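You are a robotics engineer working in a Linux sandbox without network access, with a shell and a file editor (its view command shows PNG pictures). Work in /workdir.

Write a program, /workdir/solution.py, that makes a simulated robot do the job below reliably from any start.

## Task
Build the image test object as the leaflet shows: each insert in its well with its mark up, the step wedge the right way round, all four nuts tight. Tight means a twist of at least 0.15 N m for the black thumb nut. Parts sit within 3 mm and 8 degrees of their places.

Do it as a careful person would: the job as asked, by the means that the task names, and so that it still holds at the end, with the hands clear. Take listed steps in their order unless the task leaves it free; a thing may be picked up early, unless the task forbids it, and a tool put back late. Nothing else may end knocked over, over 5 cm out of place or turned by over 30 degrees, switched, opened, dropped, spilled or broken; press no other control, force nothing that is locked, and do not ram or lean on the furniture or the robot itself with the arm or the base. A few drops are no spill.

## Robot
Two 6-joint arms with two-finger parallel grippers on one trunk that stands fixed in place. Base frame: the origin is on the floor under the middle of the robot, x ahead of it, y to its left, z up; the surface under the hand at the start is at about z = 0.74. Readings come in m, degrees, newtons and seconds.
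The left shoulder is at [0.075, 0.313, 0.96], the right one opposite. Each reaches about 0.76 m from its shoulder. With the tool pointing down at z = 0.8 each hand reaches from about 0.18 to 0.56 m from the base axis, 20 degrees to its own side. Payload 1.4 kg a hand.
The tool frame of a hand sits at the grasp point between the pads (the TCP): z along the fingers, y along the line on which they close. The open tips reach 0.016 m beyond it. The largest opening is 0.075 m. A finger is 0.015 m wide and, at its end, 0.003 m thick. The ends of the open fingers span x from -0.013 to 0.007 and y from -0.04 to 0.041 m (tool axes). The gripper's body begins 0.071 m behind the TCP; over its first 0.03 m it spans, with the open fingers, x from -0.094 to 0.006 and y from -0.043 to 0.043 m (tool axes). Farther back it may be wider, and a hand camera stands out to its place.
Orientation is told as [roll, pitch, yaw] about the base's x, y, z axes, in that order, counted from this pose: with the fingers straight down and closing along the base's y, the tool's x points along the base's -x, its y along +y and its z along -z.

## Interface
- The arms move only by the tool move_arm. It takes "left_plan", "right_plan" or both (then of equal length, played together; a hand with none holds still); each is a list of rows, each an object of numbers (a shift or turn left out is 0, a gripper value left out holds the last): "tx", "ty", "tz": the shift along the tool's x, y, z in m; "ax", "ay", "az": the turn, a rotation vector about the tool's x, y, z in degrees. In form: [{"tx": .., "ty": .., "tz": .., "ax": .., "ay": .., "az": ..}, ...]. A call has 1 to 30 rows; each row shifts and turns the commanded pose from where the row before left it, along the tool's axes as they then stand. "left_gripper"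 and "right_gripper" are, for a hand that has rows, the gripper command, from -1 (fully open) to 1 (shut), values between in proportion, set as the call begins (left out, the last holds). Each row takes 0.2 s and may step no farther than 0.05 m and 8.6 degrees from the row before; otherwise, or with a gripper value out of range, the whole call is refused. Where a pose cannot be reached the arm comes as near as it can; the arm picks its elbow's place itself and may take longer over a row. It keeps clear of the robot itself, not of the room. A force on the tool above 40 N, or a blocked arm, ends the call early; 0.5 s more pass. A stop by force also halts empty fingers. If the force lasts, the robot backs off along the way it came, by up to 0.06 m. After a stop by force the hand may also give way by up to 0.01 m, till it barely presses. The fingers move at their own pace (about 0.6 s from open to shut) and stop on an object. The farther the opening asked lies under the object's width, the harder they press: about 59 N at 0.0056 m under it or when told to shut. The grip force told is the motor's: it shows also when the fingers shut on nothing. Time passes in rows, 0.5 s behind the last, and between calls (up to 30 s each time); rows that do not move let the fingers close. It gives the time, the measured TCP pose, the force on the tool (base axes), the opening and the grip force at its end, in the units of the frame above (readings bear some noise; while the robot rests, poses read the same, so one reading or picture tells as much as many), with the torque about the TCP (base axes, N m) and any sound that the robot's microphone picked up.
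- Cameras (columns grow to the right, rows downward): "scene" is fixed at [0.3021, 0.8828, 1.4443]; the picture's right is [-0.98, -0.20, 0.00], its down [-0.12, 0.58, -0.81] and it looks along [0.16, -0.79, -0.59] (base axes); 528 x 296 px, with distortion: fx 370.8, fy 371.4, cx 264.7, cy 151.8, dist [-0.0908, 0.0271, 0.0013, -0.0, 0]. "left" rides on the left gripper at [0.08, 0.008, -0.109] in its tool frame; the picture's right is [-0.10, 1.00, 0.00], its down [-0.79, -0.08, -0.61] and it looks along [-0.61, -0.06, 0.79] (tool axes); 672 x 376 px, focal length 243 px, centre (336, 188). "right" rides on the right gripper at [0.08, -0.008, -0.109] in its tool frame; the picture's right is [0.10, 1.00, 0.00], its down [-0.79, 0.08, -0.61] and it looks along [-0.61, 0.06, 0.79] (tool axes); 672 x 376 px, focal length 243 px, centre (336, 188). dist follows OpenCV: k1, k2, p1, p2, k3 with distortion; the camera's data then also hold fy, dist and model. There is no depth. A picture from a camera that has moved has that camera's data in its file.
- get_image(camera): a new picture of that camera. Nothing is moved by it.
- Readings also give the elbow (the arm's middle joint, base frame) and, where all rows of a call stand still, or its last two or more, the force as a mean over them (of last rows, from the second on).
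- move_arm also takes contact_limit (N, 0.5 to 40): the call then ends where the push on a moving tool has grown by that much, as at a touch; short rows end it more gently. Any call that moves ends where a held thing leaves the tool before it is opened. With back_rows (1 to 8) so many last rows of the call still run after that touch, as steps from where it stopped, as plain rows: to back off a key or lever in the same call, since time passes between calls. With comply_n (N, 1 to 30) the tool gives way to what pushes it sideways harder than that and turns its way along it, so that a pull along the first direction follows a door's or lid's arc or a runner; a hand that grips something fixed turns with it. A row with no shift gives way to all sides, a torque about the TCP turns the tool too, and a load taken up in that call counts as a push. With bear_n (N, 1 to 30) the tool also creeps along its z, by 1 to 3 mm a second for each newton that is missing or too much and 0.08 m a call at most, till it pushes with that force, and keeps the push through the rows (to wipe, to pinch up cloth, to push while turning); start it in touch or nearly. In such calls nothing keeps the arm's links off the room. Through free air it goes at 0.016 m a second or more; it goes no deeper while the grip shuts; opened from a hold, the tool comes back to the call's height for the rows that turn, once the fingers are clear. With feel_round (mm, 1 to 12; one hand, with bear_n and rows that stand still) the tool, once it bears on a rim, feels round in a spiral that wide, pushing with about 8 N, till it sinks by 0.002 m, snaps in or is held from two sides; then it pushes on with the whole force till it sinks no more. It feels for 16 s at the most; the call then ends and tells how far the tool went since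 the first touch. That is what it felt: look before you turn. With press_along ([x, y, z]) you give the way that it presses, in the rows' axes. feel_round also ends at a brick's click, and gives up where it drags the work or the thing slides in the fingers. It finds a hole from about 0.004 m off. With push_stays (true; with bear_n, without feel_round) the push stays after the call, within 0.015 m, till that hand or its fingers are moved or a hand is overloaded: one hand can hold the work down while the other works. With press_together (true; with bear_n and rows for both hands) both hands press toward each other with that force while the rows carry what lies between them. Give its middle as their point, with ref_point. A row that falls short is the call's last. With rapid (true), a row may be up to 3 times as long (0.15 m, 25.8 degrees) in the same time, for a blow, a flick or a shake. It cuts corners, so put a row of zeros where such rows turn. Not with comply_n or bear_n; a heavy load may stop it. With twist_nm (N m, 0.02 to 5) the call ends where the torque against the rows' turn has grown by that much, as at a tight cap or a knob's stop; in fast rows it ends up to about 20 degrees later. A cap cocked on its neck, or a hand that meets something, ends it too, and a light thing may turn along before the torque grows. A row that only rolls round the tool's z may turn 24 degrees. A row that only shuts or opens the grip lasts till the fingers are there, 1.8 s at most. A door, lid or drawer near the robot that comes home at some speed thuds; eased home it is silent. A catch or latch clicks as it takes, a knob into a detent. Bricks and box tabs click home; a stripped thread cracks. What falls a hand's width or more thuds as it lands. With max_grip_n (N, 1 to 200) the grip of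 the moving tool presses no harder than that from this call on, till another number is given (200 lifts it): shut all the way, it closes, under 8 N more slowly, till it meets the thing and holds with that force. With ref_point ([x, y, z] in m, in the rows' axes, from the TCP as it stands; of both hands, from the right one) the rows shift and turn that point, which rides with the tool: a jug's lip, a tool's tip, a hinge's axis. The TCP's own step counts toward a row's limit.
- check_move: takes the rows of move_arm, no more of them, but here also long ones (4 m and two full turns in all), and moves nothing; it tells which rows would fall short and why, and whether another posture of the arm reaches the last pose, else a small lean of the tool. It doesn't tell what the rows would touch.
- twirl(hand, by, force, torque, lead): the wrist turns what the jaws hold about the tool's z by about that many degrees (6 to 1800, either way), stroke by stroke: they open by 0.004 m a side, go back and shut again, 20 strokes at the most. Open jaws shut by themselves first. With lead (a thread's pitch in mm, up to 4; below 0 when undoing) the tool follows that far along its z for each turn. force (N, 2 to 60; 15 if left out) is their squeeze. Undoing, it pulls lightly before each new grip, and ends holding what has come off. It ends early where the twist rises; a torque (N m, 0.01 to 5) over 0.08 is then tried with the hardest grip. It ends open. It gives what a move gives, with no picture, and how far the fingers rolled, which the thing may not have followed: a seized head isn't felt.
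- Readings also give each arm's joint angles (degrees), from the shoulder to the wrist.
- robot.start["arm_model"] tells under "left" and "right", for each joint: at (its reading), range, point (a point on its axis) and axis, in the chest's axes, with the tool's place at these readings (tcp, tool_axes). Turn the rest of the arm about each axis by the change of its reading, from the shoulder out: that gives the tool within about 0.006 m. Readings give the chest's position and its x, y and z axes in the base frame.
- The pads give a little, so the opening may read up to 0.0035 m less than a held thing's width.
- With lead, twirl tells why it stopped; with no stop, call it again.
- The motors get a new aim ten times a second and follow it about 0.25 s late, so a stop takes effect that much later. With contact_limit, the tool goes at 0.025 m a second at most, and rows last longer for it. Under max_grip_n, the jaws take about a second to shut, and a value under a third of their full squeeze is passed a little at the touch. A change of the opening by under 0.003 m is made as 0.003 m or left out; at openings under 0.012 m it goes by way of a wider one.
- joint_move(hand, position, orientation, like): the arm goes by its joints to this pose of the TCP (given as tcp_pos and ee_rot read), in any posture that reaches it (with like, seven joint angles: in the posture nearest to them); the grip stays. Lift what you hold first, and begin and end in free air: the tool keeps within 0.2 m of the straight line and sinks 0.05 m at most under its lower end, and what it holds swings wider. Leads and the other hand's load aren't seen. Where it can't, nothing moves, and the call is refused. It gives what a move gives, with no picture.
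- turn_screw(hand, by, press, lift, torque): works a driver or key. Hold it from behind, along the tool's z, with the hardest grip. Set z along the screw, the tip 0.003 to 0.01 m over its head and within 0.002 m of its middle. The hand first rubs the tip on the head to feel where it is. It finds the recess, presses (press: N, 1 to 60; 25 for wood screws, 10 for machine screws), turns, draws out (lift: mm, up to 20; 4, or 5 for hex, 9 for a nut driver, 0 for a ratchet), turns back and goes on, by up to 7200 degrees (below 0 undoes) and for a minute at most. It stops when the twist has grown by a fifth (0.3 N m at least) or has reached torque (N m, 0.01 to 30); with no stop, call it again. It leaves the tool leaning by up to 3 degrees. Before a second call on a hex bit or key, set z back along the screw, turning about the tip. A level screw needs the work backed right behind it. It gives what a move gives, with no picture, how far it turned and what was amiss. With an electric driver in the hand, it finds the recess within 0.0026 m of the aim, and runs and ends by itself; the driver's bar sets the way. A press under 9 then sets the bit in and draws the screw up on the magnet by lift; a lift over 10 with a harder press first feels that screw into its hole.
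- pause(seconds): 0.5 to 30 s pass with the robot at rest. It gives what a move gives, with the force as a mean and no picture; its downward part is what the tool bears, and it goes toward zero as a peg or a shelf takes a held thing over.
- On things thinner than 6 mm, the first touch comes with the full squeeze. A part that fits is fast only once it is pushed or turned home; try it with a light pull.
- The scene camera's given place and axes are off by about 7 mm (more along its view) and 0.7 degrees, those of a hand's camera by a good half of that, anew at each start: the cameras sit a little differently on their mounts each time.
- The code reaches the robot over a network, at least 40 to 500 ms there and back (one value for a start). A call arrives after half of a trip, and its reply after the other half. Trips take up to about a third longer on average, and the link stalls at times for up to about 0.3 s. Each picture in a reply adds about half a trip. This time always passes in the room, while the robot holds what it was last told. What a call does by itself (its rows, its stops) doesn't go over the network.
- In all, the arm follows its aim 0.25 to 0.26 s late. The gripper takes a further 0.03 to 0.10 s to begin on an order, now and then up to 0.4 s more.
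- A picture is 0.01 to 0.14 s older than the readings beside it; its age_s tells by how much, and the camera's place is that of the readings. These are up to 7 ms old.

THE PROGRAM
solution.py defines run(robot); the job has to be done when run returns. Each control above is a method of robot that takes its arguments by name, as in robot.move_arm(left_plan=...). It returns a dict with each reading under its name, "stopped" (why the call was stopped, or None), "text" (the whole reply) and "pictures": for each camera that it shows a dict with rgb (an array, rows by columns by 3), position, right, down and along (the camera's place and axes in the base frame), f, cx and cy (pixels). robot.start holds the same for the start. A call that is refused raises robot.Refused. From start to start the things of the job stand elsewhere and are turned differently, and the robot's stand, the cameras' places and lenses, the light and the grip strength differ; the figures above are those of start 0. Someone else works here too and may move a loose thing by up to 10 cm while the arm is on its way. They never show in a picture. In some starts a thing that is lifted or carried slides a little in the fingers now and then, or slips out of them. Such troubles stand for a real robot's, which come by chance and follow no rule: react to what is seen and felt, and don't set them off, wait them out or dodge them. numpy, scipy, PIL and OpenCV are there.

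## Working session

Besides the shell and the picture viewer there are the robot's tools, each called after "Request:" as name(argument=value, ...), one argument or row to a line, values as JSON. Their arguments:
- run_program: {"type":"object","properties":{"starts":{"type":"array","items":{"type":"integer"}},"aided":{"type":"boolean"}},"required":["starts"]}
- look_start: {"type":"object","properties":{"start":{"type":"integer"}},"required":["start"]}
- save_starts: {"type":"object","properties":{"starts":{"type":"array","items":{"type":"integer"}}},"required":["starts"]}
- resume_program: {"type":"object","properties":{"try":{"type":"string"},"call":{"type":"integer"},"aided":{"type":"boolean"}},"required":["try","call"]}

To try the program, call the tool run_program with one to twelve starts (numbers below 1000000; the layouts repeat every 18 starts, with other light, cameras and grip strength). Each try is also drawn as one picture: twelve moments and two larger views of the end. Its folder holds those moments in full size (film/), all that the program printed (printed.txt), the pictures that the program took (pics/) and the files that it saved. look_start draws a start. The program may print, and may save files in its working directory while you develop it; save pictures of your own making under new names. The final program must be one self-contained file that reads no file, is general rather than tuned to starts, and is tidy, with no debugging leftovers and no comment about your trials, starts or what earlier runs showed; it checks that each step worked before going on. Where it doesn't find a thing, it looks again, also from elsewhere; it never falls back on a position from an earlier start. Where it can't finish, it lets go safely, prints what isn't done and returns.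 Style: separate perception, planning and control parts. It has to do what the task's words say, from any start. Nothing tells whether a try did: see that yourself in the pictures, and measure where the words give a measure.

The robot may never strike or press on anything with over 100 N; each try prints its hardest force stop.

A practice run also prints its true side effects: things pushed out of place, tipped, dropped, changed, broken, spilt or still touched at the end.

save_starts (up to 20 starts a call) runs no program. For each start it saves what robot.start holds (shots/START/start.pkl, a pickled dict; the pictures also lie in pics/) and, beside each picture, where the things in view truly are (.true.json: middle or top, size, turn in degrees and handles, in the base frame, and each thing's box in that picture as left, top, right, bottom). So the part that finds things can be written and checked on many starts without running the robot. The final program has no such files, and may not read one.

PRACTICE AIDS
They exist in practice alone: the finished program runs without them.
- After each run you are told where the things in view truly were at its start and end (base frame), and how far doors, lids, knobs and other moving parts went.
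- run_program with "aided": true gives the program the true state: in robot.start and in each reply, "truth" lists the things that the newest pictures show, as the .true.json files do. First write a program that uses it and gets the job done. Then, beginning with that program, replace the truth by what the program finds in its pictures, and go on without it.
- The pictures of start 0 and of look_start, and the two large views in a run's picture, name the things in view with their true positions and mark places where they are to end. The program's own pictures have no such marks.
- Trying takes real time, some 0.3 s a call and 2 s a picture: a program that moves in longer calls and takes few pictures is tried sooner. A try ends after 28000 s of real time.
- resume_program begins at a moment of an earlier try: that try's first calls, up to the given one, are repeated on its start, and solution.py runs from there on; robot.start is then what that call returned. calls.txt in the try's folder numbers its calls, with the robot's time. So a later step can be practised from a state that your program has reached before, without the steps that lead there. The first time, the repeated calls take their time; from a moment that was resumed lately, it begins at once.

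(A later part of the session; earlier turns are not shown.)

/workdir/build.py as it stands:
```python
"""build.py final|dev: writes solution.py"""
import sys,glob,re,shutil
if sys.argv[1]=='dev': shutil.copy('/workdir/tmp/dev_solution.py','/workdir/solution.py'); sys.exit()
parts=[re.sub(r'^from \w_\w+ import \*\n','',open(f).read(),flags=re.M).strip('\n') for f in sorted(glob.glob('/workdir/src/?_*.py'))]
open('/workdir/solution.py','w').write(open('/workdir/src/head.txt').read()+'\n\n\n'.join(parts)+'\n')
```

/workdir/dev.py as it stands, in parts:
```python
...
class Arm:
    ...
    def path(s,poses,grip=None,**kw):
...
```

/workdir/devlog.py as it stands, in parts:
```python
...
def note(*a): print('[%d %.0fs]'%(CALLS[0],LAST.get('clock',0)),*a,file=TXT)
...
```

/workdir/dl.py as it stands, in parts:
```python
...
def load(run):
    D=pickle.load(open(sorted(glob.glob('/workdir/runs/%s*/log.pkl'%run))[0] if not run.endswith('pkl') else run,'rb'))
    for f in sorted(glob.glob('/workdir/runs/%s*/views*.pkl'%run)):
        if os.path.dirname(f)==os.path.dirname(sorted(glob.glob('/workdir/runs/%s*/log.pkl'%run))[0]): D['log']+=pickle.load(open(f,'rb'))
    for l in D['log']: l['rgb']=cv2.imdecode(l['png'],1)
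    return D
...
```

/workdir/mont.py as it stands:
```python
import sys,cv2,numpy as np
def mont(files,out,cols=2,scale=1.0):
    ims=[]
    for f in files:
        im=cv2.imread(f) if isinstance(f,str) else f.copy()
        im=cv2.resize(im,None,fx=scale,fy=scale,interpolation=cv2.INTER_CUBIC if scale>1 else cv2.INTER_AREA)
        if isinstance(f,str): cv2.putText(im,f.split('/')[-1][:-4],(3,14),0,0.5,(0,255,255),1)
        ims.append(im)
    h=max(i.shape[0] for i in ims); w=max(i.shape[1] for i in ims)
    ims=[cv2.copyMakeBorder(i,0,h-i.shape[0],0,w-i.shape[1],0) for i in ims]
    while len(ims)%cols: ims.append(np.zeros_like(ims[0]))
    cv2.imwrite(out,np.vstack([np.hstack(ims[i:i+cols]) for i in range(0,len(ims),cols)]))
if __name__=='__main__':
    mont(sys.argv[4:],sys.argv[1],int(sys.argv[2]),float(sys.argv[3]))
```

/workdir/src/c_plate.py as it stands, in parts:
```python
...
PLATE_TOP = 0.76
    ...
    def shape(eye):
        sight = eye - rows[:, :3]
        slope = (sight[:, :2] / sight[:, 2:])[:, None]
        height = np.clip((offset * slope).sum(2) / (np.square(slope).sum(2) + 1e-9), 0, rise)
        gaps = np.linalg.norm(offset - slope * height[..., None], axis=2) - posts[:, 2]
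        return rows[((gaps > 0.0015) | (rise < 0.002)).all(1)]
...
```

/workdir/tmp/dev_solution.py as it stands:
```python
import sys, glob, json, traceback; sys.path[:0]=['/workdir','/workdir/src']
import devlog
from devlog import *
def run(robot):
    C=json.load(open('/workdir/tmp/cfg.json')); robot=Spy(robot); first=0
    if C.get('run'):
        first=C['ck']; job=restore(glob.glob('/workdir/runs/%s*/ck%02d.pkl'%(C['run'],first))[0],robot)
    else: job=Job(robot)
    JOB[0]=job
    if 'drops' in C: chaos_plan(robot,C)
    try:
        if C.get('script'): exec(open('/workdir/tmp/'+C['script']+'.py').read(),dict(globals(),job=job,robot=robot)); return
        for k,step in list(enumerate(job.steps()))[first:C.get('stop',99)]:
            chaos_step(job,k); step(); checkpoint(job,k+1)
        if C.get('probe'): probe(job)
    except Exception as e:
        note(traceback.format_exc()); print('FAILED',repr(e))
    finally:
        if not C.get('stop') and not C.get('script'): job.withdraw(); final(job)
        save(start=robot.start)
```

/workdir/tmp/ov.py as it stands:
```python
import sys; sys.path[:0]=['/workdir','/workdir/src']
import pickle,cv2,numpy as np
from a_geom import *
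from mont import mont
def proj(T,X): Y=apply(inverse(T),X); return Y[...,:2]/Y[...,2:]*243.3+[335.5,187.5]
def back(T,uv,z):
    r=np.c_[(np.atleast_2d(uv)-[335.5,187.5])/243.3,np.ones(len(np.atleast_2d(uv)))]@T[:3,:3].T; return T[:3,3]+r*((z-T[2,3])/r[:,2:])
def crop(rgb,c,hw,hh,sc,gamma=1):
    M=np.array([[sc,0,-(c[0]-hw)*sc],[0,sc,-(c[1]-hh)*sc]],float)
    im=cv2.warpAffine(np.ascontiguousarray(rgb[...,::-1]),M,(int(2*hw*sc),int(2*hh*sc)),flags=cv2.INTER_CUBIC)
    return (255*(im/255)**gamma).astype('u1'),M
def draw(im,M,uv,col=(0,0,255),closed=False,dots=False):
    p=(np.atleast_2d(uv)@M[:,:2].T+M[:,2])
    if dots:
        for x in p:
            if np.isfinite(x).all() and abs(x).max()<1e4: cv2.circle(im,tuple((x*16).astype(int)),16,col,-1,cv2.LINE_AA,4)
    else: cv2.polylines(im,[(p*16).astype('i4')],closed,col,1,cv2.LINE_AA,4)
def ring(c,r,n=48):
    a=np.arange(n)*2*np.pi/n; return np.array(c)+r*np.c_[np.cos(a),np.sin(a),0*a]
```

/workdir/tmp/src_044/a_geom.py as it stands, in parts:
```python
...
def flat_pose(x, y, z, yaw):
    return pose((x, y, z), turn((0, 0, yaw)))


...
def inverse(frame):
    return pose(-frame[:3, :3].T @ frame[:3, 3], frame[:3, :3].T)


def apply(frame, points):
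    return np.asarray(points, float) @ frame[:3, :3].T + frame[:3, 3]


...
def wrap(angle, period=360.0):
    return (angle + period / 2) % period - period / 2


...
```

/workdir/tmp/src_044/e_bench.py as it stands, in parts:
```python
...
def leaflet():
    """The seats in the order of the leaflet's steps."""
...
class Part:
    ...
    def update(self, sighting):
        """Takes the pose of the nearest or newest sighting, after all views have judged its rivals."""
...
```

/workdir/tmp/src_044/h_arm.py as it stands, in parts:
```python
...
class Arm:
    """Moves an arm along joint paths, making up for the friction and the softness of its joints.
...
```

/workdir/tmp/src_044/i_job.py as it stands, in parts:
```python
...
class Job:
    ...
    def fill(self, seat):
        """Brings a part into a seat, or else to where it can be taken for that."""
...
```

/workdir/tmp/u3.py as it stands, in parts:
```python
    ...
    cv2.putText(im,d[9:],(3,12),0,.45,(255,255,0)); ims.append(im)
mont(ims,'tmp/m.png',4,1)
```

```bash
cd /workdir; cat > tmp/h4.py <<'E'
from dl import *
import collections
S=leaflet()[:9]; R=[]
for d in sorted(sum([glob.glob('runs/%s*'%a) for a in sys.argv[1:]],[])):
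    L=sum([pickle.load(open(f,'rb')) for f in sorted(glob.glob(d+'/views*.pkl'))],[]); M=pickle.load(open(d+'/log.pkl','rb'))['moves']
    prev=None
    for l in L:
        T=l['truth'] or []; tp=[t for t in T if 'insert plate' in t['name']]
        if not tp: continue
        P=flat_pose(*tp[0]['centre'][:2],PLATE_TOP,tp[0]['yaw']); Y={}
        for t in T:
            if t['name'].endswith('insert') and abs(t['centre'][2]-.764)<.001:
                p=apply(inverse(P),t['centre']); i=int(np.argmin([np.linalg.norm(s.frame[:2,3]-p[:2]) for s in S])); Y[i]=t['yaw']-tp[0]['yaw']
        if prev:
            ms=[m for m in M if prev[0]<m['call']<l['call']]; dy=[wrap(Y[i]-prev[1][i]) for i in Y if i in prev[1]]
            sl=[i for i,m in enumerate(ms) if 'slide<screw' in m['tag']]
            if sl and dy:
                a,b=ms[sl[0]-1]['d'],ms[sl[0]]['d']; h='left' if 'left_plan' in ms[sl[0]]['k'] else 'right'
                R.append((len(sl),(b[h+'_tcp_pos'][2]-a[h+'_tcp_pos'][2])*1e3,-b[h+'_contact_force'][2],max(map(abs,dy))))
        prev=(l['call'],Y,P)
for n in (1,2): print(n,*['%.1f/%.0fN:%.0f°'%r[1:] for r in sorted(R) if r[0]==n])
E
./r h4 036 037
```

```text
1 5.8/3N:3° 5.9/4N:7° 6.9/1N:5° 7.3/0N:4° 9.5/1N:0° 9.8/0N:0° 10.2/0N:2° 10.9/-0N:0° 11.3/-0N:9° 12.3/0N:1° 12.7/-1N:2° 16.2/-0N:2° 17.1/-0N:0° 17.2/-1N:1°
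2 0.6/5N:3° 0.7/3N:1° 0.9/5N:1° 0.9/5N:6° 1.0/4N:2° 1.0/6N:2° 1.1/3N:6° 1.1/5N:6° 1.1/5N:3° 1.1/5N:5° 1.1/6N:1° 1.1/6N:2° 1.2/4N:4° 1.2/4N:8° 1.2/5N:3° 1.3/5N:1° 1.4/4N:3° 1.4/5N:2° 1.4/5N:2° 1.5/5N:3° 1.5/4N:2° 1.6/4N:1° 1.6/4N:1° 1.6/4N:3° 2.1/6N:1° 2.5/4N:2° 2.5/4N:1° 2.6/5N:2° 2.7/5N:1° 2.7/6N:1° 2.7/6N:2° 2.8/6N:1° 2.9/6N:3° 3.6/5N:1° 3.7/4N:2° 4.0/6N:2° 4.0/6N:2° 4.6/5N:4° 5.3/6N:1° 5.5/6N:5°
```

```bash
cd /workdir; cat > tmp/x5.py <<'E'
def run_(job,robot):
    S=leaflet()[:9]; last={}
    def state(h):
        Y={}
        for cam in ('scene',h):
            T=robot.r.get_image(camera=cam)['truth']; tp=[t for t in T if 'insert plate' in t['name']]
            if not tp: continue
            P=flat_pose(*tp[0]['centre'][:2],PLATE_TOP,tp[0]['yaw']); Y['P']=np.r_[np.array(tp[0]['centre'])*1e3,tp[0]['yaw']]
            for t in T:
                if t['name'].endswith('insert'):
                    p=apply(inverse(P),t['centre']); Y[int(np.argmin([np.linalg.norm(s.frame[:2,3]-p[:2]) for s in S]))]=t['yaw']-tp[0]['yaw']
            if len(Y)>8: break
        return Y
    old=Arm.send
    def send(s,*a,**k):
        try: old(s,*a,**k)
        finally:
            t=tag(1,6)
            if 'put' in t and s.held:
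                Y=state(s.hand); d=[int(round(wrap(Y[i]-last[i]))) for i in range(9) if i in Y and i in last]
                if 'approach' not in t: note('EXP',t.replace('play<','').split('<put')[0],len(a[0]),d,'P',Y['P']-last['P'] if 'P' in Y and 'P' in last else '','F',np.array(s.reply[s.hand+'_contact_force']))
                last.update(Y)
    Arm.send=send
    for seat in job.bench.seats[15:19]:
        while seat not in job.bench.filled: job.fill(seat)
run_(job,robot)
E
python3 build.py dev; grep "CHECKPOINT 16" runs/036_start11/dev.txt runs/037_start15/dev.txt; echo '{"run":"036_start11","ck":16,"script":"x5"}' > tmp/cfg.json
```

```text
runs/036_start11/dev.txt:[291 534s] CHECKPOINT 16 call 291 cpu 35
runs/037_start15/dev.txt:[313 611s] CHECKPOINT 16 call 313 cpu 40
```

Request:
resume_program(
  try="036_start11",
  call=291,
  aided=true,
)

```text
start 11: the program ran to its end; ended at 707 s after 107 calls; force stops 0; side effects: none; picture: runs/045_start11/film.png
truly, at the start (base frame, m): pink insert plate middle [0.472, 0.034, 0.766], turned -105.0 degrees; blue fibre insert middle [0.545, 0.29, 0.758], turned -90.0 degrees; yellow speck insert middle [0.649, 0.356, 0.758], turned -90.0 degrees; green mass insert middle [0.597, 0.224, 0.758], turned -90.0 degrees; green mass insert middle [0.649, 0.29, 0.758], turned -90.0 degrees; blue fibre insert middle [0.597, 0.356, 0.758], turned -90.0 degrees; yellow speck insert middle [0.545, 0.224, 0.758], turned -90.0 degrees; yellow speck insert middle [0.597, 0.29, 0.758], turned -90.0 degrees; green mass insert middle [0.545, 0.356, 0.758], turned -90.0 degrees; blue fibre insert middle [0.649, 0.224, 0.758], turned -90.0 degrees; step wedge middle [0.441, 0.254, 0.758], turned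 0.0 degrees; clear cover plate middle [0.545, -0.176, 0.753], turned 0.0 degrees; red contrast plug middle [0.345, -0.203, 0.751], turned 143.0 degrees; white spacer middle [0.493, 0.356, 0.753], turned -90.0 degrees; white spacer middle [0.493, 0.29, 0.753], turned -90.0 degrees; white spacer middle [0.493, 0.224, 0.753], turned -90.0 degrees
truly, at the end (base frame, m): pink insert plate middle [0.331, -0.006, 0.766], turned -82.0 degrees; blue fibre insert middle [0.362, 0.053, 0.764], turned -82.0 degrees; yellow speck insert middle [0.286, 0.042, 0.764], turned -155.0 degrees; green mass insert middle [0.372, -0.023, 0.764], turned -171.0 degrees; green mass insert middle [0.292, 0.005, 0.764], turned -149.0 degrees; blue fibre insert middle [0.297, -0.032, 0.764], turned 99.0 degrees; yellow speck insert middle [0.367, 0.016, 0.764], turned 134.0 degrees; yellow speck insert middle [0.334, -0.028, 0.764], turned -154.0 degrees; green mass insert middle [0.324, 0.048, 0.764], turned 116.0 degrees; blue fibre insert middle [0.329, 0.011, 0.764], turned -84.0 degrees; step wedge middle [0.339, -0.064, 0.764], turned -82.0 degrees; clear cover plate middle [0.332, -0.006, 0.788], turned 98.0 degrees; red contrast plug middle [0.345, -0.203, 0.751], turned 143.0 degrees; white spacer middle [0.29, -0.098, 0.77], turned -153.0 degrees; white spacer middle [0.396, -0.084, 0.77], turned -152.0 degrees; white spacer middle [0.266, 0.072, 0.77], turned -134.0 degrees
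```

```bash
cd /workdir; grep "EXP\|SOUND\|Error" runs/045_start11/dev.txt | cut -d' ' -f1,4- | sed 's/, /,/g; s/  */ /g' | cut -c1-150
```

```text
[299 slide 6 [0,0,0,0,0,0,0,0] P [0. 0. 0. 0.] F [ 0.3 0.7 -0.6]
[300 trace<press 8 [0,0,0,1,0,0,0,0] P [0. 0. 0. 0.] F [ 0. -1.5 3.8]
[301 trace<press<screw 9 [0,0,0,0,0,0,0,0,0] P [0. 0. 0. 0.] F [2.7 3.5 2.6]
[302 slide<screw 6 [0,0,0,-1,0,0,0,0] P [-1. -1. 0. 1.] F [-3.4 -3.1 -4.7]
[303 slide<screw 4 [1,1,1,1,1,1,1,1] P [ 0. 0. 0. -1.] F [-0.2 -1.3 -1.4]
[313 slide 6 [0,0,0,0,0,0,0,0,0] P [0. 0. 0. 0.] F [-0.9 0. -0.8]
[314 trace<press 8 [-1,-1,-1,-1,0,-1,0,0,0] P [0. 0. 0. 1.] F [ 1.2 -0.4 6.2]
[315 trace<press<screw 12 [0,0,0,0,0,0,0,0,0] P [0. 0. 0. 0.] F [4. 2.9 2.8]
[316 slide<screw 6 [0,1,0,1,1,1,0,0,0] P [ 0. -1. 0. -1.] F [ 1.3 0.6 -5.1]
[317 slide<screw 4 [0,0,0,0,0,0,0,0,0] P [0. 0. 0. 0.] F [ 1. -0.4 -1. ]
[338 slide 6 [0,0,0,0,0,0,0] P [0. 0. 0. 0.] F [ 0.7 -1.1 -0.4]
[339 trace<press 8 [1,0,0,0,0,0,0] P [0. 1. 0. 0.] F [-0.8 2. 6.6]
[340 trace<press<screw 12 [0,0,0,0,0,0,0,0,0] P [0. 0. 0. 0.] F [ 3.3 -2.8 3. ]
[341 slide<screw 6 [-1,-1,-1,-1,0,0,0,0] P [-1. 0. 0. 1.] F [ 1.3 -1.2 -4.8]
[342 slide<screw 4 [0,0,0,0,0,0,0,0,0] P [0. 0. 0. 0.] F [-2.3 0.3 1.9]
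[363 slide 6 [0,0,0,0,0,0,0,0,0] P [0. 0. 0. 0.] F [-0.1 -0.5 0.1]
[364 trace<press 8 [-1,2,-1,1,0,0,0,0,4] P [0. 0. 0. 0.] F [-2. -0.7 8.4]
[365 trace<press<screw 11 [0,0,0,0,0,0,0,0,0] P [0. 0. 0. 0.] F [1.2 1.1 4.3]
[366 slide<screw 6 [1,0,0,0,0,0,0,0,0] P [-1. -1. 2. 0.] F [ 0.6 1.5 -5.9]
[367 slide<screw 4 [-1,0,0,0,0,-1,0,0,0] P [ 0. -1. -2. 0.] F [ 0.4 -0.2 2.1]
```

```bash
cd /workdir; cp tmp/cfg.json tmp/cfg_x.json; echo '{}' > tmp/cfg.json; df -h /workdir | tail -1
```

```text
/dev/vda        252G  8.8G   73G  11% /
```

Request:
run_program(
  starts=[13116,14125,15134,16143,17152,18161,11098,8071,777,31415,271828,999999],
  aided=true,
)

```text
start 13116: the program ran to its end; ended at 1238 s after 597 calls; force stops 0; side effects: none; picture: runs/046_start13116/film.png
truly, at the start (base frame, m): pink insert plate middle [0.477, 0.081, 0.766], turned 33.0 degrees; blue fibre insert middle [0.545, 0.336, 0.758], turned -90.0 degrees; yellow speck insert middle [0.65, 0.402, 0.758], turned -90.0 degrees; green mass insert middle [0.597, 0.27, 0.758], turned -90.0 degrees; green mass insert middle [0.649, 0.336, 0.758], turned -90.0 degrees; blue fibre insert middle [0.598, 0.402, 0.758], turned -90.0 degrees; yellow speck insert middle [0.545, 0.27, 0.758], turned -90.0 degrees; yellow speck insert middle [0.597, 0.336, 0.758], turned -90.0 degrees; green mass insert middle [0.546, 0.402, 0.758], turned -90.0 degrees; blue fibre insert middle [0.649, 0.27, 0.758], turned -90.0 degrees; step wedge middle [0.441, 0.301, 0.758], turned 0.0 degrees; clear cover plate middle [0.545, -0.126, 0.753], turned 0.0 degrees; red contrast plug middle [0.42, -0.255, 0.755], turned 78.0 degrees; white spacer middle [0.494, 0.403, 0.753], turned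 -90.0 degrees; white spacer middle [0.493, 0.337, 0.753], turned -90.0 degrees; white spacer middle [0.493, 0.271, 0.753], turned -90.0 degrees
truly, at the end (base frame, m): pink insert plate middle [0.318, -0.008, 0.766], turned 92.0 degrees; blue fibre insert middle [0.282, -0.063, 0.764], turned -90.0 degrees; yellow speck insert middle [0.358, -0.06, 0.764], turned -124.0 degrees; green mass insert middle [0.28, 0.014, 0.764], turned -171.0 degrees; green mass insert middle [0.357, -0.023, 0.764], turned 178.0 degrees; blue fibre insert middle [0.356, 0.015, 0.764], turned -89.0 degrees; yellow speck insert middle [0.28, -0.025, 0.764], turned 168.0 degrees; yellow speck insert middle [0.317, 0.015, 0.764], turned 174.0 degrees; green mass insert middle [0.32, -0.061, 0.764], turned 147.0 degrees; blue fibre insert middle [0.319, -0.023, 0.764], turned -82.0 degrees; step wedge middle [0.316, 0.052, 0.764], turned 92.0 degrees; clear cover plate middle [0.318, -0.008, 0.788], turned 91.0 degrees; red contrast plug middle [0.319, -0.007, 0.795], turned 115.0 degrees; white spacer middle [0.37, 0.079, 0.77], turned -143.0 degrees; white spacer middle [0.262, 0.077, 0.77], turned -143.0 degrees; white spacer middle [0.375, -0.093, 0.77], turned -125.0 degrees

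start 14125: the program ran to its end; ended at 1318 s after 608 calls; force stops 0; side effects: patient top was pushed out of place; picture: runs/046_start14125/film.png
truly, at the start (base frame, m): pink insert plate middle [0.485, 0.04, 0.766], turned -101.0 degrees; blue fibre insert middle [0.542, 0.288, 0.758], turned -92.0 degrees; yellow speck insert middle [0.648, 0.351, 0.758], turned -92.0 degrees; green mass insert middle [0.592, 0.221, 0.758], turned -92.0 degrees; green mass insert middle [0.646, 0.285, 0.758], turned -92.0 degrees; blue fibre insert middle [0.596, 0.353, 0.758], turned -92.0 degrees; yellow speck insert middle [0.54, 0.222, 0.758], turned -92.0 degrees; yellow speck insert middle [0.594, 0.287, 0.758], turned -92.0 degrees; green mass insert middle [0.544, 0.354, 0.758], turned -92.0 degrees; blue fibre insert middle [0.644, 0.219, 0.758], turned -92.0 degrees; step wedge middle [0.437, 0.255, 0.758], turned -2.0 degrees; clear cover plate middle [0.545, -0.176, 0.753], turned 0.0 degrees; red contrast plug middle [0.357, -0.199, 0.751], turned -97.0 degrees; white spacer middle [0.492, 0.356, 0.753], turned -92.0 degrees; white spacer middle [0.49, 0.29, 0.753], turned -92.0 degrees; white spacer middle [0.488, 0.224, 0.753], turned -92.0 degrees
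truly, at the end (base frame, m): pink insert plate middle [0.321, -0.026, 0.766], turned -89.0 degrees; blue fibre insert middle [0.358, 0.029, 0.764], turned -91.0 degrees; yellow speck insert middle [0.282, 0.026, 0.764], turned -159.0 degrees; green mass insert middle [0.36, -0.048, 0.764], turned -126.0 degrees; green mass insert middle [0.283, -0.012, 0.764], turned 177.0 degrees; blue fibre insert middle [0.284, -0.05, 0.764], turned 86.0 degrees; yellow speck insert middle [0.359, -0.009, 0.764], turned -15.0 degrees; yellow speck insert middle [0.322, -0.049, 0.764], turned -162.0 degrees; green mass insert middle [0.32, 0.028, 0.764], turned -127.0 degrees; blue fibre insert middle [0.322, -0.01, 0.764], turned -95.0 degrees; step wedge middle [0.323, -0.086, 0.764], turned -89.0 degrees; clear cover plate middle [0.321, -0.027, 0.788], turned -89.0 degrees; red contrast plug middle [0.321, -0.027, 0.795], turned -48.0 degrees; white spacer middle [0.27, -0.114, 0.77], turned -162.0 degrees; white spacer middle [0.378, -0.111, 0.77], turned 126.0 degrees; white spacer middle [0.266, 0.058, 0.77], turned -120.0 degrees

start 15134: the program ran to its end; ended at 1484 s after 699 calls; force stops 0; side effects: none; picture: runs/046_start15134/film.png
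truly, at the start (base frame, m): pink insert plate middle [0.454, -0.053, 0.766], turned 90.0 degrees; blue fibre insert middle [0.545, 0.19, 0.758], turned -90.0 degrees; yellow speck insert middle [0.649, 0.256, 0.758], turned -90.0 degrees; green mass insert middle [0.597, 0.124, 0.758], turned -90.0 degrees; green mass insert middle [0.649, 0.19, 0.758], turned -90.0 degrees; blue fibre insert middle [0.597, 0.256, 0.758], turned -90.0 degrees; yellow speck insert middle [0.545, 0.124, 0.758], turned -90.0 degrees; yellow speck insert middle [0.597, 0.19, 0.758], turned -90.0 degrees; green mass insert middle [0.545, 0.256, 0.758], turned -90.0 degrees; blue fibre insert middle [0.649, 0.124, 0.758], turned -90.0 degrees; step wedge middle [0.441, 0.154, 0.758], turned 0.0 degrees; clear cover plate middle [0.545, -0.276, 0.753], turned 0.0 degrees; red contrast plug middle [0.392, -0.306, 0.751], turned -173.0 degrees; white spacer middle [0.493, 0.256, 0.753], turned -90.0 degrees; white spacer middle [0.493, 0.19, 0.753], turned -90.0 degrees; white spacer middle [0.493, 0.124, 0.753], turned -90.0 degrees
truly, at the end (base frame, m): pink insert plate middle [0.314, 0.003, 0.766], turned 100.0 degrees; blue fibre insert middle [0.286, -0.057, 0.764], turned -82.0 degrees; yellow speck insert middle [0.36, -0.043, 0.764], turned -116.0 degrees; green mass insert middle [0.273, 0.018, 0.764], turned -156.0 degrees; green mass insert middle [0.354, -0.006, 0.764], turned -156.0 degrees; blue fibre insert middle [0.348, 0.032, 0.764], turned -77.0 degrees; yellow speck insert middle [0.279, -0.02, 0.764], turned -112.0 degrees; yellow speck insert middle [0.31, 0.024, 0.764], turned 171.0 degrees; green mass insert middle [0.323, -0.049, 0.764], turned -137.0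 degrees; blue fibre insert middle [0.317, -0.013, 0.764], turned -82.0 degrees; step wedge middle [0.304, 0.061, 0.764], turned 100.0 degrees; clear cover plate middle [0.314, 0.004, 0.788], turned -81.0 degrees; red contrast plug middle [0.313, 0.004, 0.795], turned -91.0 degrees; white spacer middle [0.353, 0.097, 0.77], turned -135.0 degrees; white spacer middle [0.247, 0.079, 0.77], turned -117.0 degrees; white spacer middle [0.381, -0.072, 0.77], turned -111.0 degrees

start 16143: the program ran to its end; ended at 1265 s after 583 calls; force stops 0; side effects: none; picture: runs/046_start16143/film.png
truly, at the start (base frame, m): pink insert plate middle [0.494, -0.076, 0.766], turned -93.0 degrees; blue fibre insert middle [0.545, 0.19, 0.758], turned -90.0 degrees; yellow speck insert middle [0.649, 0.256, 0.758], turned -90.0 degrees; green mass insert middle [0.597, 0.124, 0.758], turned -90.0 degrees; green mass insert middle [0.649, 0.19, 0.758], turned -90.0 degrees; blue fibre insert middle [0.597, 0.256, 0.758], turned -90.0 degrees; yellow speck insert middle [0.545, 0.124, 0.758], turned -90.0 degrees; yellow speck insert middle [0.597, 0.19, 0.758], turned -90.0 degrees; green mass insert middle [0.545, 0.256, 0.758], turned -90.0 degrees; blue fibre insert middle [0.649, 0.124, 0.758], turned -90.0 degrees; step wedge middle [0.441, 0.154, 0.758], turned 0.0 degrees; clear cover plate middle [0.545, -0.281, 0.753], turned -3.0 degrees; red contrast plug middle [0.307, -0.36, 0.751], turned -179.0 degrees; white spacer middle [0.493, 0.256, 0.753], turned -90.0 degrees; white spacer middle [0.493, 0.19, 0.753], turned -90.0 degrees; white spacer middle [0.493, 0.124, 0.753], turned -90.0 degrees
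truly, at the end (base frame, m): pink insert plate middle [0.324, -0.007, 0.766], turned -81.0 degrees; blue fibre insert middle [0.353, 0.052, 0.764], turned -81.0 degrees; yellow speck insert middle [0.278, 0.04, 0.764], turned -151.0 degrees; green mass insert middle [0.366, -0.023, 0.764], turned -117.0 degrees; green mass insert middle [0.284, 0.003, 0.764], turned -154.0 degrees; blue fibre insert middle [0.29, -0.036, 0.764], turned 100.0 degrees; yellow speck insert middle [0.36, 0.014, 0.764], turned -9.0 degrees; yellow speck insert middle [0.327, -0.029, 0.764], turned -153.0 degrees; green mass insert middle [0.315, 0.046, 0.764], turned -100.0 degrees; blue fibre insert middle [0.322, 0.008, 0.764], turned -76.0 degrees; step wedge middle [0.334, -0.066, 0.764], turned -81.0 degrees; clear cover plate middle [0.324, -0.008, 0.788], turned -81.0 degrees; red contrast plug middle [0.324, -0.009, 0.795], turned -134.0 degrees; white spacer middle [0.285, -0.1, 0.77], turned -152.0 degrees; white spacer middle [0.391, -0.083, 0.77], turned -130.0 degrees; white spacer middle [0.257, 0.069, 0.77], turned -153.0 degrees

start 17152: the program ran to its end; ended at 1529 s after 770 calls; force stops 0; side effects: none; picture: runs/046_start17152/film.png
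truly, at the start (base frame, m): pink insert plate middle [0.508, 0.04, 0.766], turned -106.0 degrees; blue fibre insert middle [0.549, 0.284, 0.758], turned -89.0 degrees; yellow speck insert middle [0.652, 0.351, 0.758], turned -89.0 degrees; green mass insert middle [0.602, 0.218, 0.758], turned -89.0 degrees; green mass insert middle [0.653, 0.285, 0.758], turned -89.0 degrees; blue fibre insert middle [0.6, 0.35, 0.758], turned -89.0 degrees; yellow speck insert middle [0.55, 0.218, 0.758], turned -89.0 degrees; yellow speck insert middle [0.601, 0.284, 0.758], turned -89.0 degrees; green mass insert middle [0.548, 0.35, 0.758], turned -89.0 degrees; blue fibre insert middle [0.654, 0.219, 0.758], turned -89.0 degrees; step wedge middle [0.445, 0.246, 0.758], turned 1.0 degrees; clear cover plate middle [0.545, -0.176, 0.753], turned 0.0 degrees; red contrast plug middle [0.33, -0.315, 0.751], turned 53.0 degrees; white spacer middle [0.496, 0.349, 0.753], turned -89.0 degrees; white spacer middle [0.497, 0.283, 0.753], turned -89.0 degrees; white spacer middle [0.498, 0.217, 0.753], turned -89.0 degrees
truly, at the end (base frame, m): pink insert plate middle [0.326, -0.007, 0.766], turned -83.0 degrees; blue fibre insert middle [0.358, 0.051, 0.764], turned -78.0 degrees; yellow speck insert middle [0.282, 0.042, 0.764], turned -152.0 degrees; green mass insert middle [0.367, -0.025, 0.764], turned -173.0 degrees; green mass insert middle [0.287, 0.005, 0.764], turned -172.0 degrees; blue fibre insert middle [0.292, -0.034, 0.764], turned 99.0 degrees; yellow speck insert middle [0.362, 0.012, 0.764], turned -10.0 degrees; yellow speck insert middle [0.329, -0.029, 0.764], turned -79.0 degrees; green mass insert middle [0.321, 0.046, 0.764], turned -159.0 degrees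; blue fibre insert middle [0.325, 0.009, 0.764], turned -73.0 degrees; step wedge middle [0.333, -0.066, 0.764], turned -83.0 degrees; clear cover plate middle [0.326, -0.007, 0.788], turned -83.0 degrees; red contrast plug middle [0.355, -0.342, 0.751], turned 55.0 degrees; white spacer middle [0.283, -0.099, 0.77], turned -172.0 degrees; white spacer middle [0.39, -0.086, 0.77], turned 116.0 degrees; white spacer middle [0.263, 0.072, 0.77], turned 171.0 degrees
FAILED Setback('the red plug could not be put in')

start 18161: the program ran to its end; ended at 1257 s after 592 calls; force stops 0; side effects: none; picture: runs/046_start18161/film.png
truly, at the start (base frame, m): pink insert plate middle [0.491, 0.016, 0.766], turned 161.0 degrees; blue fibre insert middle [0.545, 0.24, 0.758], turned -90.0 degrees; yellow speck insert middle [0.649, 0.306, 0.758], turned -90.0 degrees; green mass insert middle [0.597, 0.174, 0.758], turned -90.0 degrees; green mass insert middle [0.649, 0.24, 0.758], turned -90.0 degrees; blue fibre insert middle [0.597, 0.306, 0.758], turned -90.0 degrees; yellow speck insert middle [0.545, 0.174, 0.758], turned -90.0 degrees; yellow speck insert middle [0.597, 0.24, 0.758], turned -90.0 degrees; green mass insert middle [0.545, 0.306, 0.758], turned -90.0 degrees; blue fibre insert middle [0.649, 0.174, 0.758], turned -90.0 degrees; step wedge middle [0.441, 0.204, 0.758], turned 0.0 degrees; clear cover plate middle [0.537, -0.2, 0.753], turned 0.0 degrees; red contrast plug middle [0.357, -0.276, 0.751], turned 29.0 degrees; white spacer middle [0.493, 0.306, 0.753], turned -90.0 degrees; white spacer middle [0.493, 0.24, 0.753], turned -90.0 degrees; white spacer middle [0.493, 0.174, 0.753], turned -90.0 degrees
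truly, at the end (base frame, m): pink insert plate middle [0.35, -0.001, 0.766], turned 100.0 degrees; blue fibre insert middle [0.322, -0.061, 0.764], turned 94.0 degrees; yellow speck insert middle [0.397, -0.048, 0.764], turned -116.0 degrees; green mass insert middle [0.308, 0.013, 0.764], turned 124.0 degrees; green mass insert middle [0.391, -0.01, 0.764], turned -97.0 degrees; blue fibre insert middle [0.383, 0.027, 0.764], turned 104.0 degrees; yellow speck insert middle [0.316, -0.024, 0.764], turned 177.0 degrees; yellow speck insert middle [0.346, 0.02, 0.764], turned 171.0 degrees; green mass insert middle [0.359, -0.054, 0.764], turned 136.0 degrees; blue fibre insert middle [0.353, -0.017, 0.764], turned -82.0 degrees; step wedge middle [0.339, 0.057, 0.764], turned 100.0 degrees; clear cover plate middle [0.349, -0.001, 0.788], turned 100.0 degrees; red contrast plug middle [0.349, -0.002, 0.795], turned 57.0 degrees; white spacer middle [0.387, 0.093, 0.77], turned -114.0 degrees; white spacer middle [0.281, 0.074, 0.77], turned -151.0 degrees; white spacer middle [0.418, -0.077, 0.77], turned -113.0 degrees

start 11098: the program ran to its end; ended at 1434 s after 606 calls; force stops 0; side effects: none; picture: runs/046_start11098/film.png
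truly, at the start (base frame, m): pink insert plate middle [0.45, -0.059, 0.766], turned 86.0 degrees; blue fibre insert middle [0.545, 0.19, 0.758], turned -90.0 degrees; yellow speck insert middle [0.649, 0.256, 0.758], turned -90.0 degrees; green mass insert middle [0.597, 0.124, 0.758], turned -90.0 degrees; green mass insert middle [0.649, 0.19, 0.758], turned -90.0 degrees; blue fibre insert middle [0.597, 0.256, 0.758], turned -90.0 degrees; yellow speck insert middle [0.545, 0.124, 0.758], turned -90.0 degrees; yellow speck insert middle [0.597, 0.19, 0.758], turned -90.0 degrees; green mass insert middle [0.545, 0.256, 0.758], turned -90.0 degrees; blue fibre insert middle [0.649, 0.124, 0.758], turned -90.0 degrees; step wedge middle [0.441, 0.154, 0.758], turned 0.0 degrees; clear cover plate middle [0.55, -0.277, 0.753], turned 3.0 degrees; red contrast plug middle [0.323, -0.352, 0.751], turned -147.0 degrees; white spacer middle [0.493, 0.256, 0.753], turned -90.0 degrees; white spacer middle [0.493, 0.19, 0.753], turned -90.0 degrees; white spacer middle [0.493, 0.124, 0.753], turned -90.0 degrees
truly, at the end (base frame, m): pink insert plate middle [0.322, -0.005, 0.766], turned 99.0 degrees; blue fibre insert middle [0.292, -0.064, 0.764], turned 97.0 degrees; yellow speck insert middle [0.368, -0.052, 0.764], turned -117.0 degrees; green mass insert middle [0.281, 0.011, 0.764], turned -130.0 degrees; green mass insert middle [0.362, -0.014, 0.764], turned -155.0 degrees; blue fibre insert middle [0.355, 0.022, 0.764], turned -82.0 degrees; yellow speck insert middle [0.287, -0.027, 0.764], turned -53.0 degrees; yellow speck insert middle [0.318, 0.017, 0.764], turned -118.0 degrees; green mass insert middle [0.33, -0.058, 0.764], turned 113.0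 degrees; blue fibre insert middle [0.324, -0.02, 0.764], turned -83.0 degrees; step wedge middle [0.313, 0.054, 0.764], turned 99.0 degrees; clear cover plate middle [0.321, -0.006, 0.788], turned -81.0 degrees; red contrast plug middle [0.321, -0.005, 0.795], turned -65.0 degrees; white spacer middle [0.362, 0.089, 0.77], turned -115.0 degrees; white spacer middle [0.255, 0.071, 0.77], turned -134.0 degrees; white spacer middle [0.388, -0.081, 0.77], turned -97.0 degrees

start 8071: the program ran to its end; ended at 1187 s after 572 calls; force stops 0; side effects: none; picture: runs/046_start8071/film.png
truly, at the start (base frame, m): pink insert plate middle [0.478, -0.064, 0.766], turned -81.0 degrees; blue fibre insert middle [0.545, 0.19, 0.758], turned -90.0 degrees; yellow speck insert middle [0.649, 0.256, 0.758], turned -90.0 degrees; green mass insert middle [0.597, 0.124, 0.758], turned -90.0 degrees; green mass insert middle [0.649, 0.19, 0.758], turned -90.0 degrees; blue fibre insert middle [0.597, 0.256, 0.758], turned -90.0 degrees; yellow speck insert middle [0.545, 0.124, 0.758], turned -90.0 degrees; yellow speck insert middle [0.597, 0.19, 0.758], turned -90.0 degrees; green mass insert middle [0.545, 0.256, 0.758], turned -90.0 degrees; blue fibre insert middle [0.649, 0.124, 0.758], turned -90.0 degrees; step wedge middle [0.441, 0.154, 0.758], turned 0.0 degrees; clear cover plate middle [0.545, -0.276, 0.753], turned 0.0 degrees; red contrast plug middle [0.319, -0.384, 0.751], turned 58.0 degrees; white spacer middle [0.493, 0.256, 0.753], turned -90.0 degrees; white spacer middle [0.493, 0.19, 0.753], turned -90.0 degrees; white spacer middle [0.493, 0.124, 0.753], turned -90.0 degrees
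truly, at the end (base frame, m): pink insert plate middle [0.348, -0.006, 0.766], turned -81.0 degrees; blue fibre insert middle [0.377, 0.053, 0.764], turned -82.0 degrees; yellow speck insert middle [0.303, 0.042, 0.764], turned -149.0 degrees; green mass insert middle [0.389, -0.021, 0.764], turned -161.0 degrees; green mass insert middle [0.308, 0.005, 0.764], turned -153.0 degrees; blue fibre insert middle [0.314, -0.033, 0.764], turned 94.0 degrees; yellow speck insert middle [0.383, 0.016, 0.764], turned -9.0 degrees; yellow speck insert middle [0.352, -0.027, 0.764], turned -154.0 degrees; green mass insert middle [0.34, 0.048, 0.764], turned -173.0 degrees; blue fibre insert middle [0.346, 0.01, 0.764], turned -79.0 degrees; step wedge middle [0.357, -0.064, 0.764], turned -81.0 degrees; clear cover plate middle [0.349, -0.005, 0.788], turned 99.0 degrees; red contrast plug middle [0.349, -0.005, 0.795], turned 160.0 degrees; white spacer middle [0.308, -0.098, 0.77], turned -100.0 degrees; white spacer middle [0.415, -0.082, 0.77], turned -120.0 degrees; white spacer middle [0.282, 0.071, 0.77], turned -171.0 degrees

start 777: the program ran to its end; ended at 1411 s after 601 calls; force stops 0; side effects: none; picture: runs/046_start777/film.png
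truly, at the start (base frame, m): pink insert plate middle [0.456, -0.005, 0.766], turned 179.0 degrees; blue fibre insert middle [0.545, 0.29, 0.758], turned -90.0 degrees; yellow speck insert middle [0.649, 0.356, 0.758], turned -90.0 degrees; green mass insert middle [0.597, 0.224, 0.758], turned -90.0 degrees; green mass insert middle [0.649, 0.29, 0.758], turned -90.0 degrees; blue fibre insert middle [0.597, 0.356, 0.758], turned -90.0 degrees; yellow speck insert middle [0.545, 0.224, 0.758], turned -90.0 degrees; yellow speck insert middle [0.597, 0.29, 0.758], turned -90.0 degrees; green mass insert middle [0.545, 0.356, 0.758], turned -90.0 degrees; blue fibre insert middle [0.649, 0.224, 0.758], turned -90.0 degrees; step wedge middle [0.441, 0.254, 0.758], turned 0.0 degrees; clear cover plate middle [0.545, -0.176, 0.753], turned 0.0 degrees; red contrast plug middle [0.253, -0.242, 0.751], turned 144.0 degrees; white spacer middle [0.493, 0.356, 0.753], turned -90.0 degrees; white spacer middle [0.493, 0.29, 0.753], turned -90.0 degrees; white spacer middle [0.493, 0.224, 0.753], turned -90.0 degrees
truly, at the end (base frame, m): pink insert plate middle [0.335, -0.003, 0.766], turned 99.0 degrees; blue fibre insert middle [0.306, -0.062, 0.764], turned 98.0 degrees; yellow speck insert middle [0.381, -0.051, 0.764], turned -117.0 degrees; green mass insert middle [0.294, 0.013, 0.764], turned -171.0 degrees; green mass insert middle [0.375, -0.013, 0.764], turned -173.0 degrees; blue fibre insert middle [0.369, 0.024, 0.764], turned -80.0 degrees; yellow speck insert middle [0.3, -0.025, 0.764], turned -118.0 degrees; yellow speck insert middle [0.332, 0.019, 0.764], turned 170.0 degrees; green mass insert middle [0.344, -0.057, 0.764], turned -115.0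 degrees; blue fibre insert middle [0.337, -0.019, 0.764], turned -86.0 degrees; step wedge middle [0.326, 0.056, 0.764], turned 99.0 degrees; clear cover plate middle [0.335, -0.002, 0.788], turned -81.0 degrees; red contrast plug middle [0.334, -0.002, 0.796], turned 153.0 degrees; white spacer middle [0.376, 0.09, 0.77], turned -135.0 degrees; white spacer middle [0.268, 0.074, 0.77], turned -153.0 degrees; white spacer middle [0.402, -0.08, 0.77], turned -134.0 degrees

start 31415: the program ran to its end; ended at 1215 s after 574 calls; force stops 0; side effects: none; picture: runs/046_start31415/film.png
truly, at the start (base frame, m): pink insert plate middle [0.462, -0.017, 0.766], turned 108.0 degrees; blue fibre insert middle [0.545, 0.24, 0.758], turned -90.0 degrees; yellow speck insert middle [0.649, 0.306, 0.758], turned -90.0 degrees; green mass insert middle [0.597, 0.174, 0.758], turned -90.0 degrees; green mass insert middle [0.649, 0.24, 0.758], turned -90.0 degrees; blue fibre insert middle [0.597, 0.306, 0.758], turned -90.0 degrees; yellow speck insert middle [0.545, 0.174, 0.758], turned -90.0 degrees; yellow speck insert middle [0.597, 0.24, 0.758], turned -90.0 degrees; green mass insert middle [0.545, 0.306, 0.758], turned -90.0 degrees; blue fibre insert middle [0.649, 0.174, 0.758], turned -90.0 degrees; step wedge middle [0.441, 0.204, 0.758], turned 0.0 degrees; clear cover plate middle [0.545, -0.226, 0.753], turned 0.0 degrees; red contrast plug middle [0.282, -0.229, 0.751], turned 0.0 degrees; white spacer middle [0.493, 0.306, 0.753], turned -90.0 degrees; white spacer middle [0.493, 0.24, 0.753], turned -90.0 degrees; white spacer middle [0.493, 0.174, 0.753], turned -90.0 degrees
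truly, at the end (base frame, m): pink insert plate middle [0.332, 0.008, 0.766], turned 98.0 degrees; blue fibre insert middle [0.302, -0.051, 0.764], turned 101.0 degrees; yellow speck insert middle [0.378, -0.04, 0.764], turned -116.0 degrees; green mass insert middle [0.292, 0.023, 0.764], turned -156.0 degrees; green mass insert middle [0.372, -0.003, 0.764], turned -175.0 degrees; blue fibre insert middle [0.367, 0.035, 0.764], turned -82.0 degrees; yellow speck insert middle [0.297, -0.014, 0.764], turned 170.0 degrees; yellow speck insert middle [0.329, 0.029, 0.764], turned 172.0 degrees; green mass insert middle [0.34, -0.046, 0.764], turned -114.0 degrees; blue fibre insert middle [0.335, -0.009, 0.764], turned -83.0 degrees; step wedge middle [0.324, 0.066, 0.764], turned 98.0 degrees; clear cover plate middle [0.333, 0.007, 0.788], turned 98.0 degrees; red contrast plug middle [0.332, 0.006, 0.795], turned -28.0 degrees; white spacer middle [0.374, 0.1, 0.77], turned -119.0 degrees; white spacer middle [0.267, 0.085, 0.77], turned -156.0 degrees; white spacer middle [0.398, -0.07, 0.77], turned -112.0 degrees

start 271828: the program ran to its end; ended at 1219 s after 593 calls; force stops 0; side effects: none; picture: runs/046_start271828/film.png
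truly, at the start (base frame, m): pink insert plate middle [0.45, -0.059, 0.766], turned 86.0 degrees; blue fibre insert middle [0.545, 0.19, 0.758], turned -90.0 degrees; yellow speck insert middle [0.649, 0.256, 0.758], turned -90.0 degrees; green mass insert middle [0.597, 0.124, 0.758], turned -90.0 degrees; green mass insert middle [0.649, 0.19, 0.758], turned -90.0 degrees; blue fibre insert middle [0.597, 0.256, 0.758], turned -90.0 degrees; yellow speck insert middle [0.545, 0.124, 0.758], turned -90.0 degrees; yellow speck insert middle [0.597, 0.19, 0.758], turned -90.0 degrees; green mass insert middle [0.545, 0.256, 0.758], turned -90.0 degrees; blue fibre insert middle [0.649, 0.124, 0.758], turned -90.0 degrees; step wedge middle [0.441, 0.154, 0.758], turned 0.0 degrees; clear cover plate middle [0.55, -0.277, 0.753], turned 3.0 degrees; red contrast plug middle [0.323, -0.352, 0.751], turned -147.0 degrees; white spacer middle [0.493, 0.256, 0.753], turned -90.0 degrees; white spacer middle [0.493, 0.19, 0.753], turned -90.0 degrees; white spacer middle [0.493, 0.124, 0.753], turned -90.0 degrees
truly, at the end (base frame, m): pink insert plate middle [0.325, -0.006, 0.766], turned 96.0 degrees; blue fibre insert middle [0.294, -0.064, 0.764], turned 94.0 degrees; yellow speck insert middle [0.369, -0.056, 0.764], turned -119.0 degrees; green mass insert middle [0.286, 0.012, 0.764], turned -142.0 degrees; green mass insert middle [0.365, -0.018, 0.764], turned -173.0 degrees; blue fibre insert middle [0.361, 0.019, 0.764], turned -81.0 degrees; yellow speck insert middle [0.289, -0.027, 0.764], turned -49.0 degrees; yellow speck insert middle [0.323, 0.015, 0.764], turned -120.0 degrees; green mass insert middle [0.331, -0.06, 0.764], turned 111.0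 degrees; blue fibre insert middle [0.327, -0.022, 0.764], turned -79.0 degrees; step wedge middle [0.319, 0.052, 0.764], turned 96.0 degrees; clear cover plate middle [0.326, -0.007, 0.788], turned -84.0 degrees; red contrast plug middle [0.325, -0.007, 0.795], turned -68.0 degrees; white spacer middle [0.37, 0.085, 0.77], turned -120.0 degrees; white spacer middle [0.263, 0.073, 0.77], turned -135.0 degrees; white spacer middle [0.389, -0.086, 0.77], turned -151.0 degrees

start 999999: the program ran to its end; ended at 1387 s after 579 calls; force stops 0; side effects: none; picture: runs/046_start999999/film.png
truly, at the start (base frame, m): pink insert plate middle [0.467, -0.003, 0.766], turned -78.0 degrees; blue fibre insert middle [0.545, 0.24, 0.758], turned -90.0 degrees; yellow speck insert middle [0.649, 0.306, 0.758], turned -90.0 degrees; green mass insert middle [0.597, 0.174, 0.758], turned -90.0 degrees; green mass insert middle [0.649, 0.24, 0.758], turned -90.0 degrees; blue fibre insert middle [0.597, 0.306, 0.758], turned -90.0 degrees; yellow speck insert middle [0.545, 0.174, 0.758], turned -90.0 degrees; yellow speck insert middle [0.597, 0.24, 0.758], turned -90.0 degrees; green mass insert middle [0.545, 0.306, 0.758], turned -90.0 degrees; blue fibre insert middle [0.649, 0.174, 0.758], turned -90.0 degrees; step wedge middle [0.441, 0.204, 0.758], turned 0.0 degrees; clear cover plate middle [0.551, -0.211, 0.753], turned -2.0 degrees; red contrast plug middle [0.444, -0.315, 0.755], turned -92.0 degrees; white spacer middle [0.493, 0.306, 0.753], turned -90.0 degrees; white spacer middle [0.493, 0.24, 0.753], turned -90.0 degrees; white spacer middle [0.493, 0.174, 0.753], turned -90.0 degrees
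truly, at the end (base frame, m): pink insert plate middle [0.352, -0.005, 0.766], turned -79.0 degrees; blue fibre insert middle [0.379, 0.056, 0.764], turned -80.0 degrees; yellow speck insert middle [0.304, 0.041, 0.764], turned -149.0 degrees; green mass insert middle [0.394, -0.019, 0.764], turned -164.0 degrees; green mass insert middle [0.311, 0.004, 0.764], turned -148.0 degrees; blue fibre insert middle [0.319, -0.034, 0.764], turned -75.0 degrees; yellow speck insert middle [0.387, 0.018, 0.764], turned -151.0 degrees; yellow speck insert middle [0.357, -0.026, 0.764], turned -153.0 degrees; green mass insert middle [0.342, 0.048, 0.764], turned 116.0 degrees; blue fibre insert middle [0.349, 0.011, 0.764], turned -81.0 degrees; step wedge middle [0.363, -0.063, 0.764], turned -79.0 degrees; clear cover plate middle [0.352, -0.004, 0.788], turned 100.0 degrees; red contrast plug middle [0.352, -0.004, 0.795], turned -28.0 degrees; white spacer middle [0.315, -0.099, 0.77], turned 155.0 degrees; white spacer middle [0.422, -0.079, 0.77], turned -134.0 degrees; white spacer middle [0.283, 0.07, 0.77], turned -113.0 degrees
```

```bash
cd /workdir; for s in 14125 17152 15134 11098; do echo == $s; ./ev 046_start$s | head -14 | cut -c1-150; done; python3 - <<'E'
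import cv2,glob,sys
sys.path.insert(0,'tmp')
from ov import mont
ims=[]
for s in (14125,17152):
    fs=sorted(glob.glob('runs/046_start%d/film/*.png'%s))
    for f in [fs[i] for i in ((0,2,6,7,8,11) if s==14125 else (0,11))]:
        im=cv2.imread(f); h,w=im.shape[:2]; im=cv2.resize(im[:int(h*.7),int(w*.25):int(w*.85)],(380,250)); cv2.putText(im,'%d %s'%(s,f.split('_')[-1]),(3,12),0,.45,(255,255,0)); ims.append(im)
mont(ims,'tmp/m.png',4,1)
E
```

```text
== 14125
[559]  the nut is not tight yet.
[583]  the red plug is not where it was.
== 17152
[226]  the spacer is not where it was.
[310]  the nut is not where it was.
[626]  the red plug is not where it was.
[635]  the red plug cannot be put in as it is held.
== 15134
[281] STOPPED stopped in row 10 (right hand): the held thing left the tool; the commanded pose is now the meas
[281]  stopped in row 10 (right hand): the held thing left the tool.
[304]  the cover is not where it was.
[374] STOPPED stopped in row 5 (right hand): the held thing left the tool; the commanded pose is now the measu
[374]  stopped in row 5 (right hand): the held thing left the tool.
[385]  the cover is not where it was.
== 11098
[112]  the blue is not home in its seat.
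```

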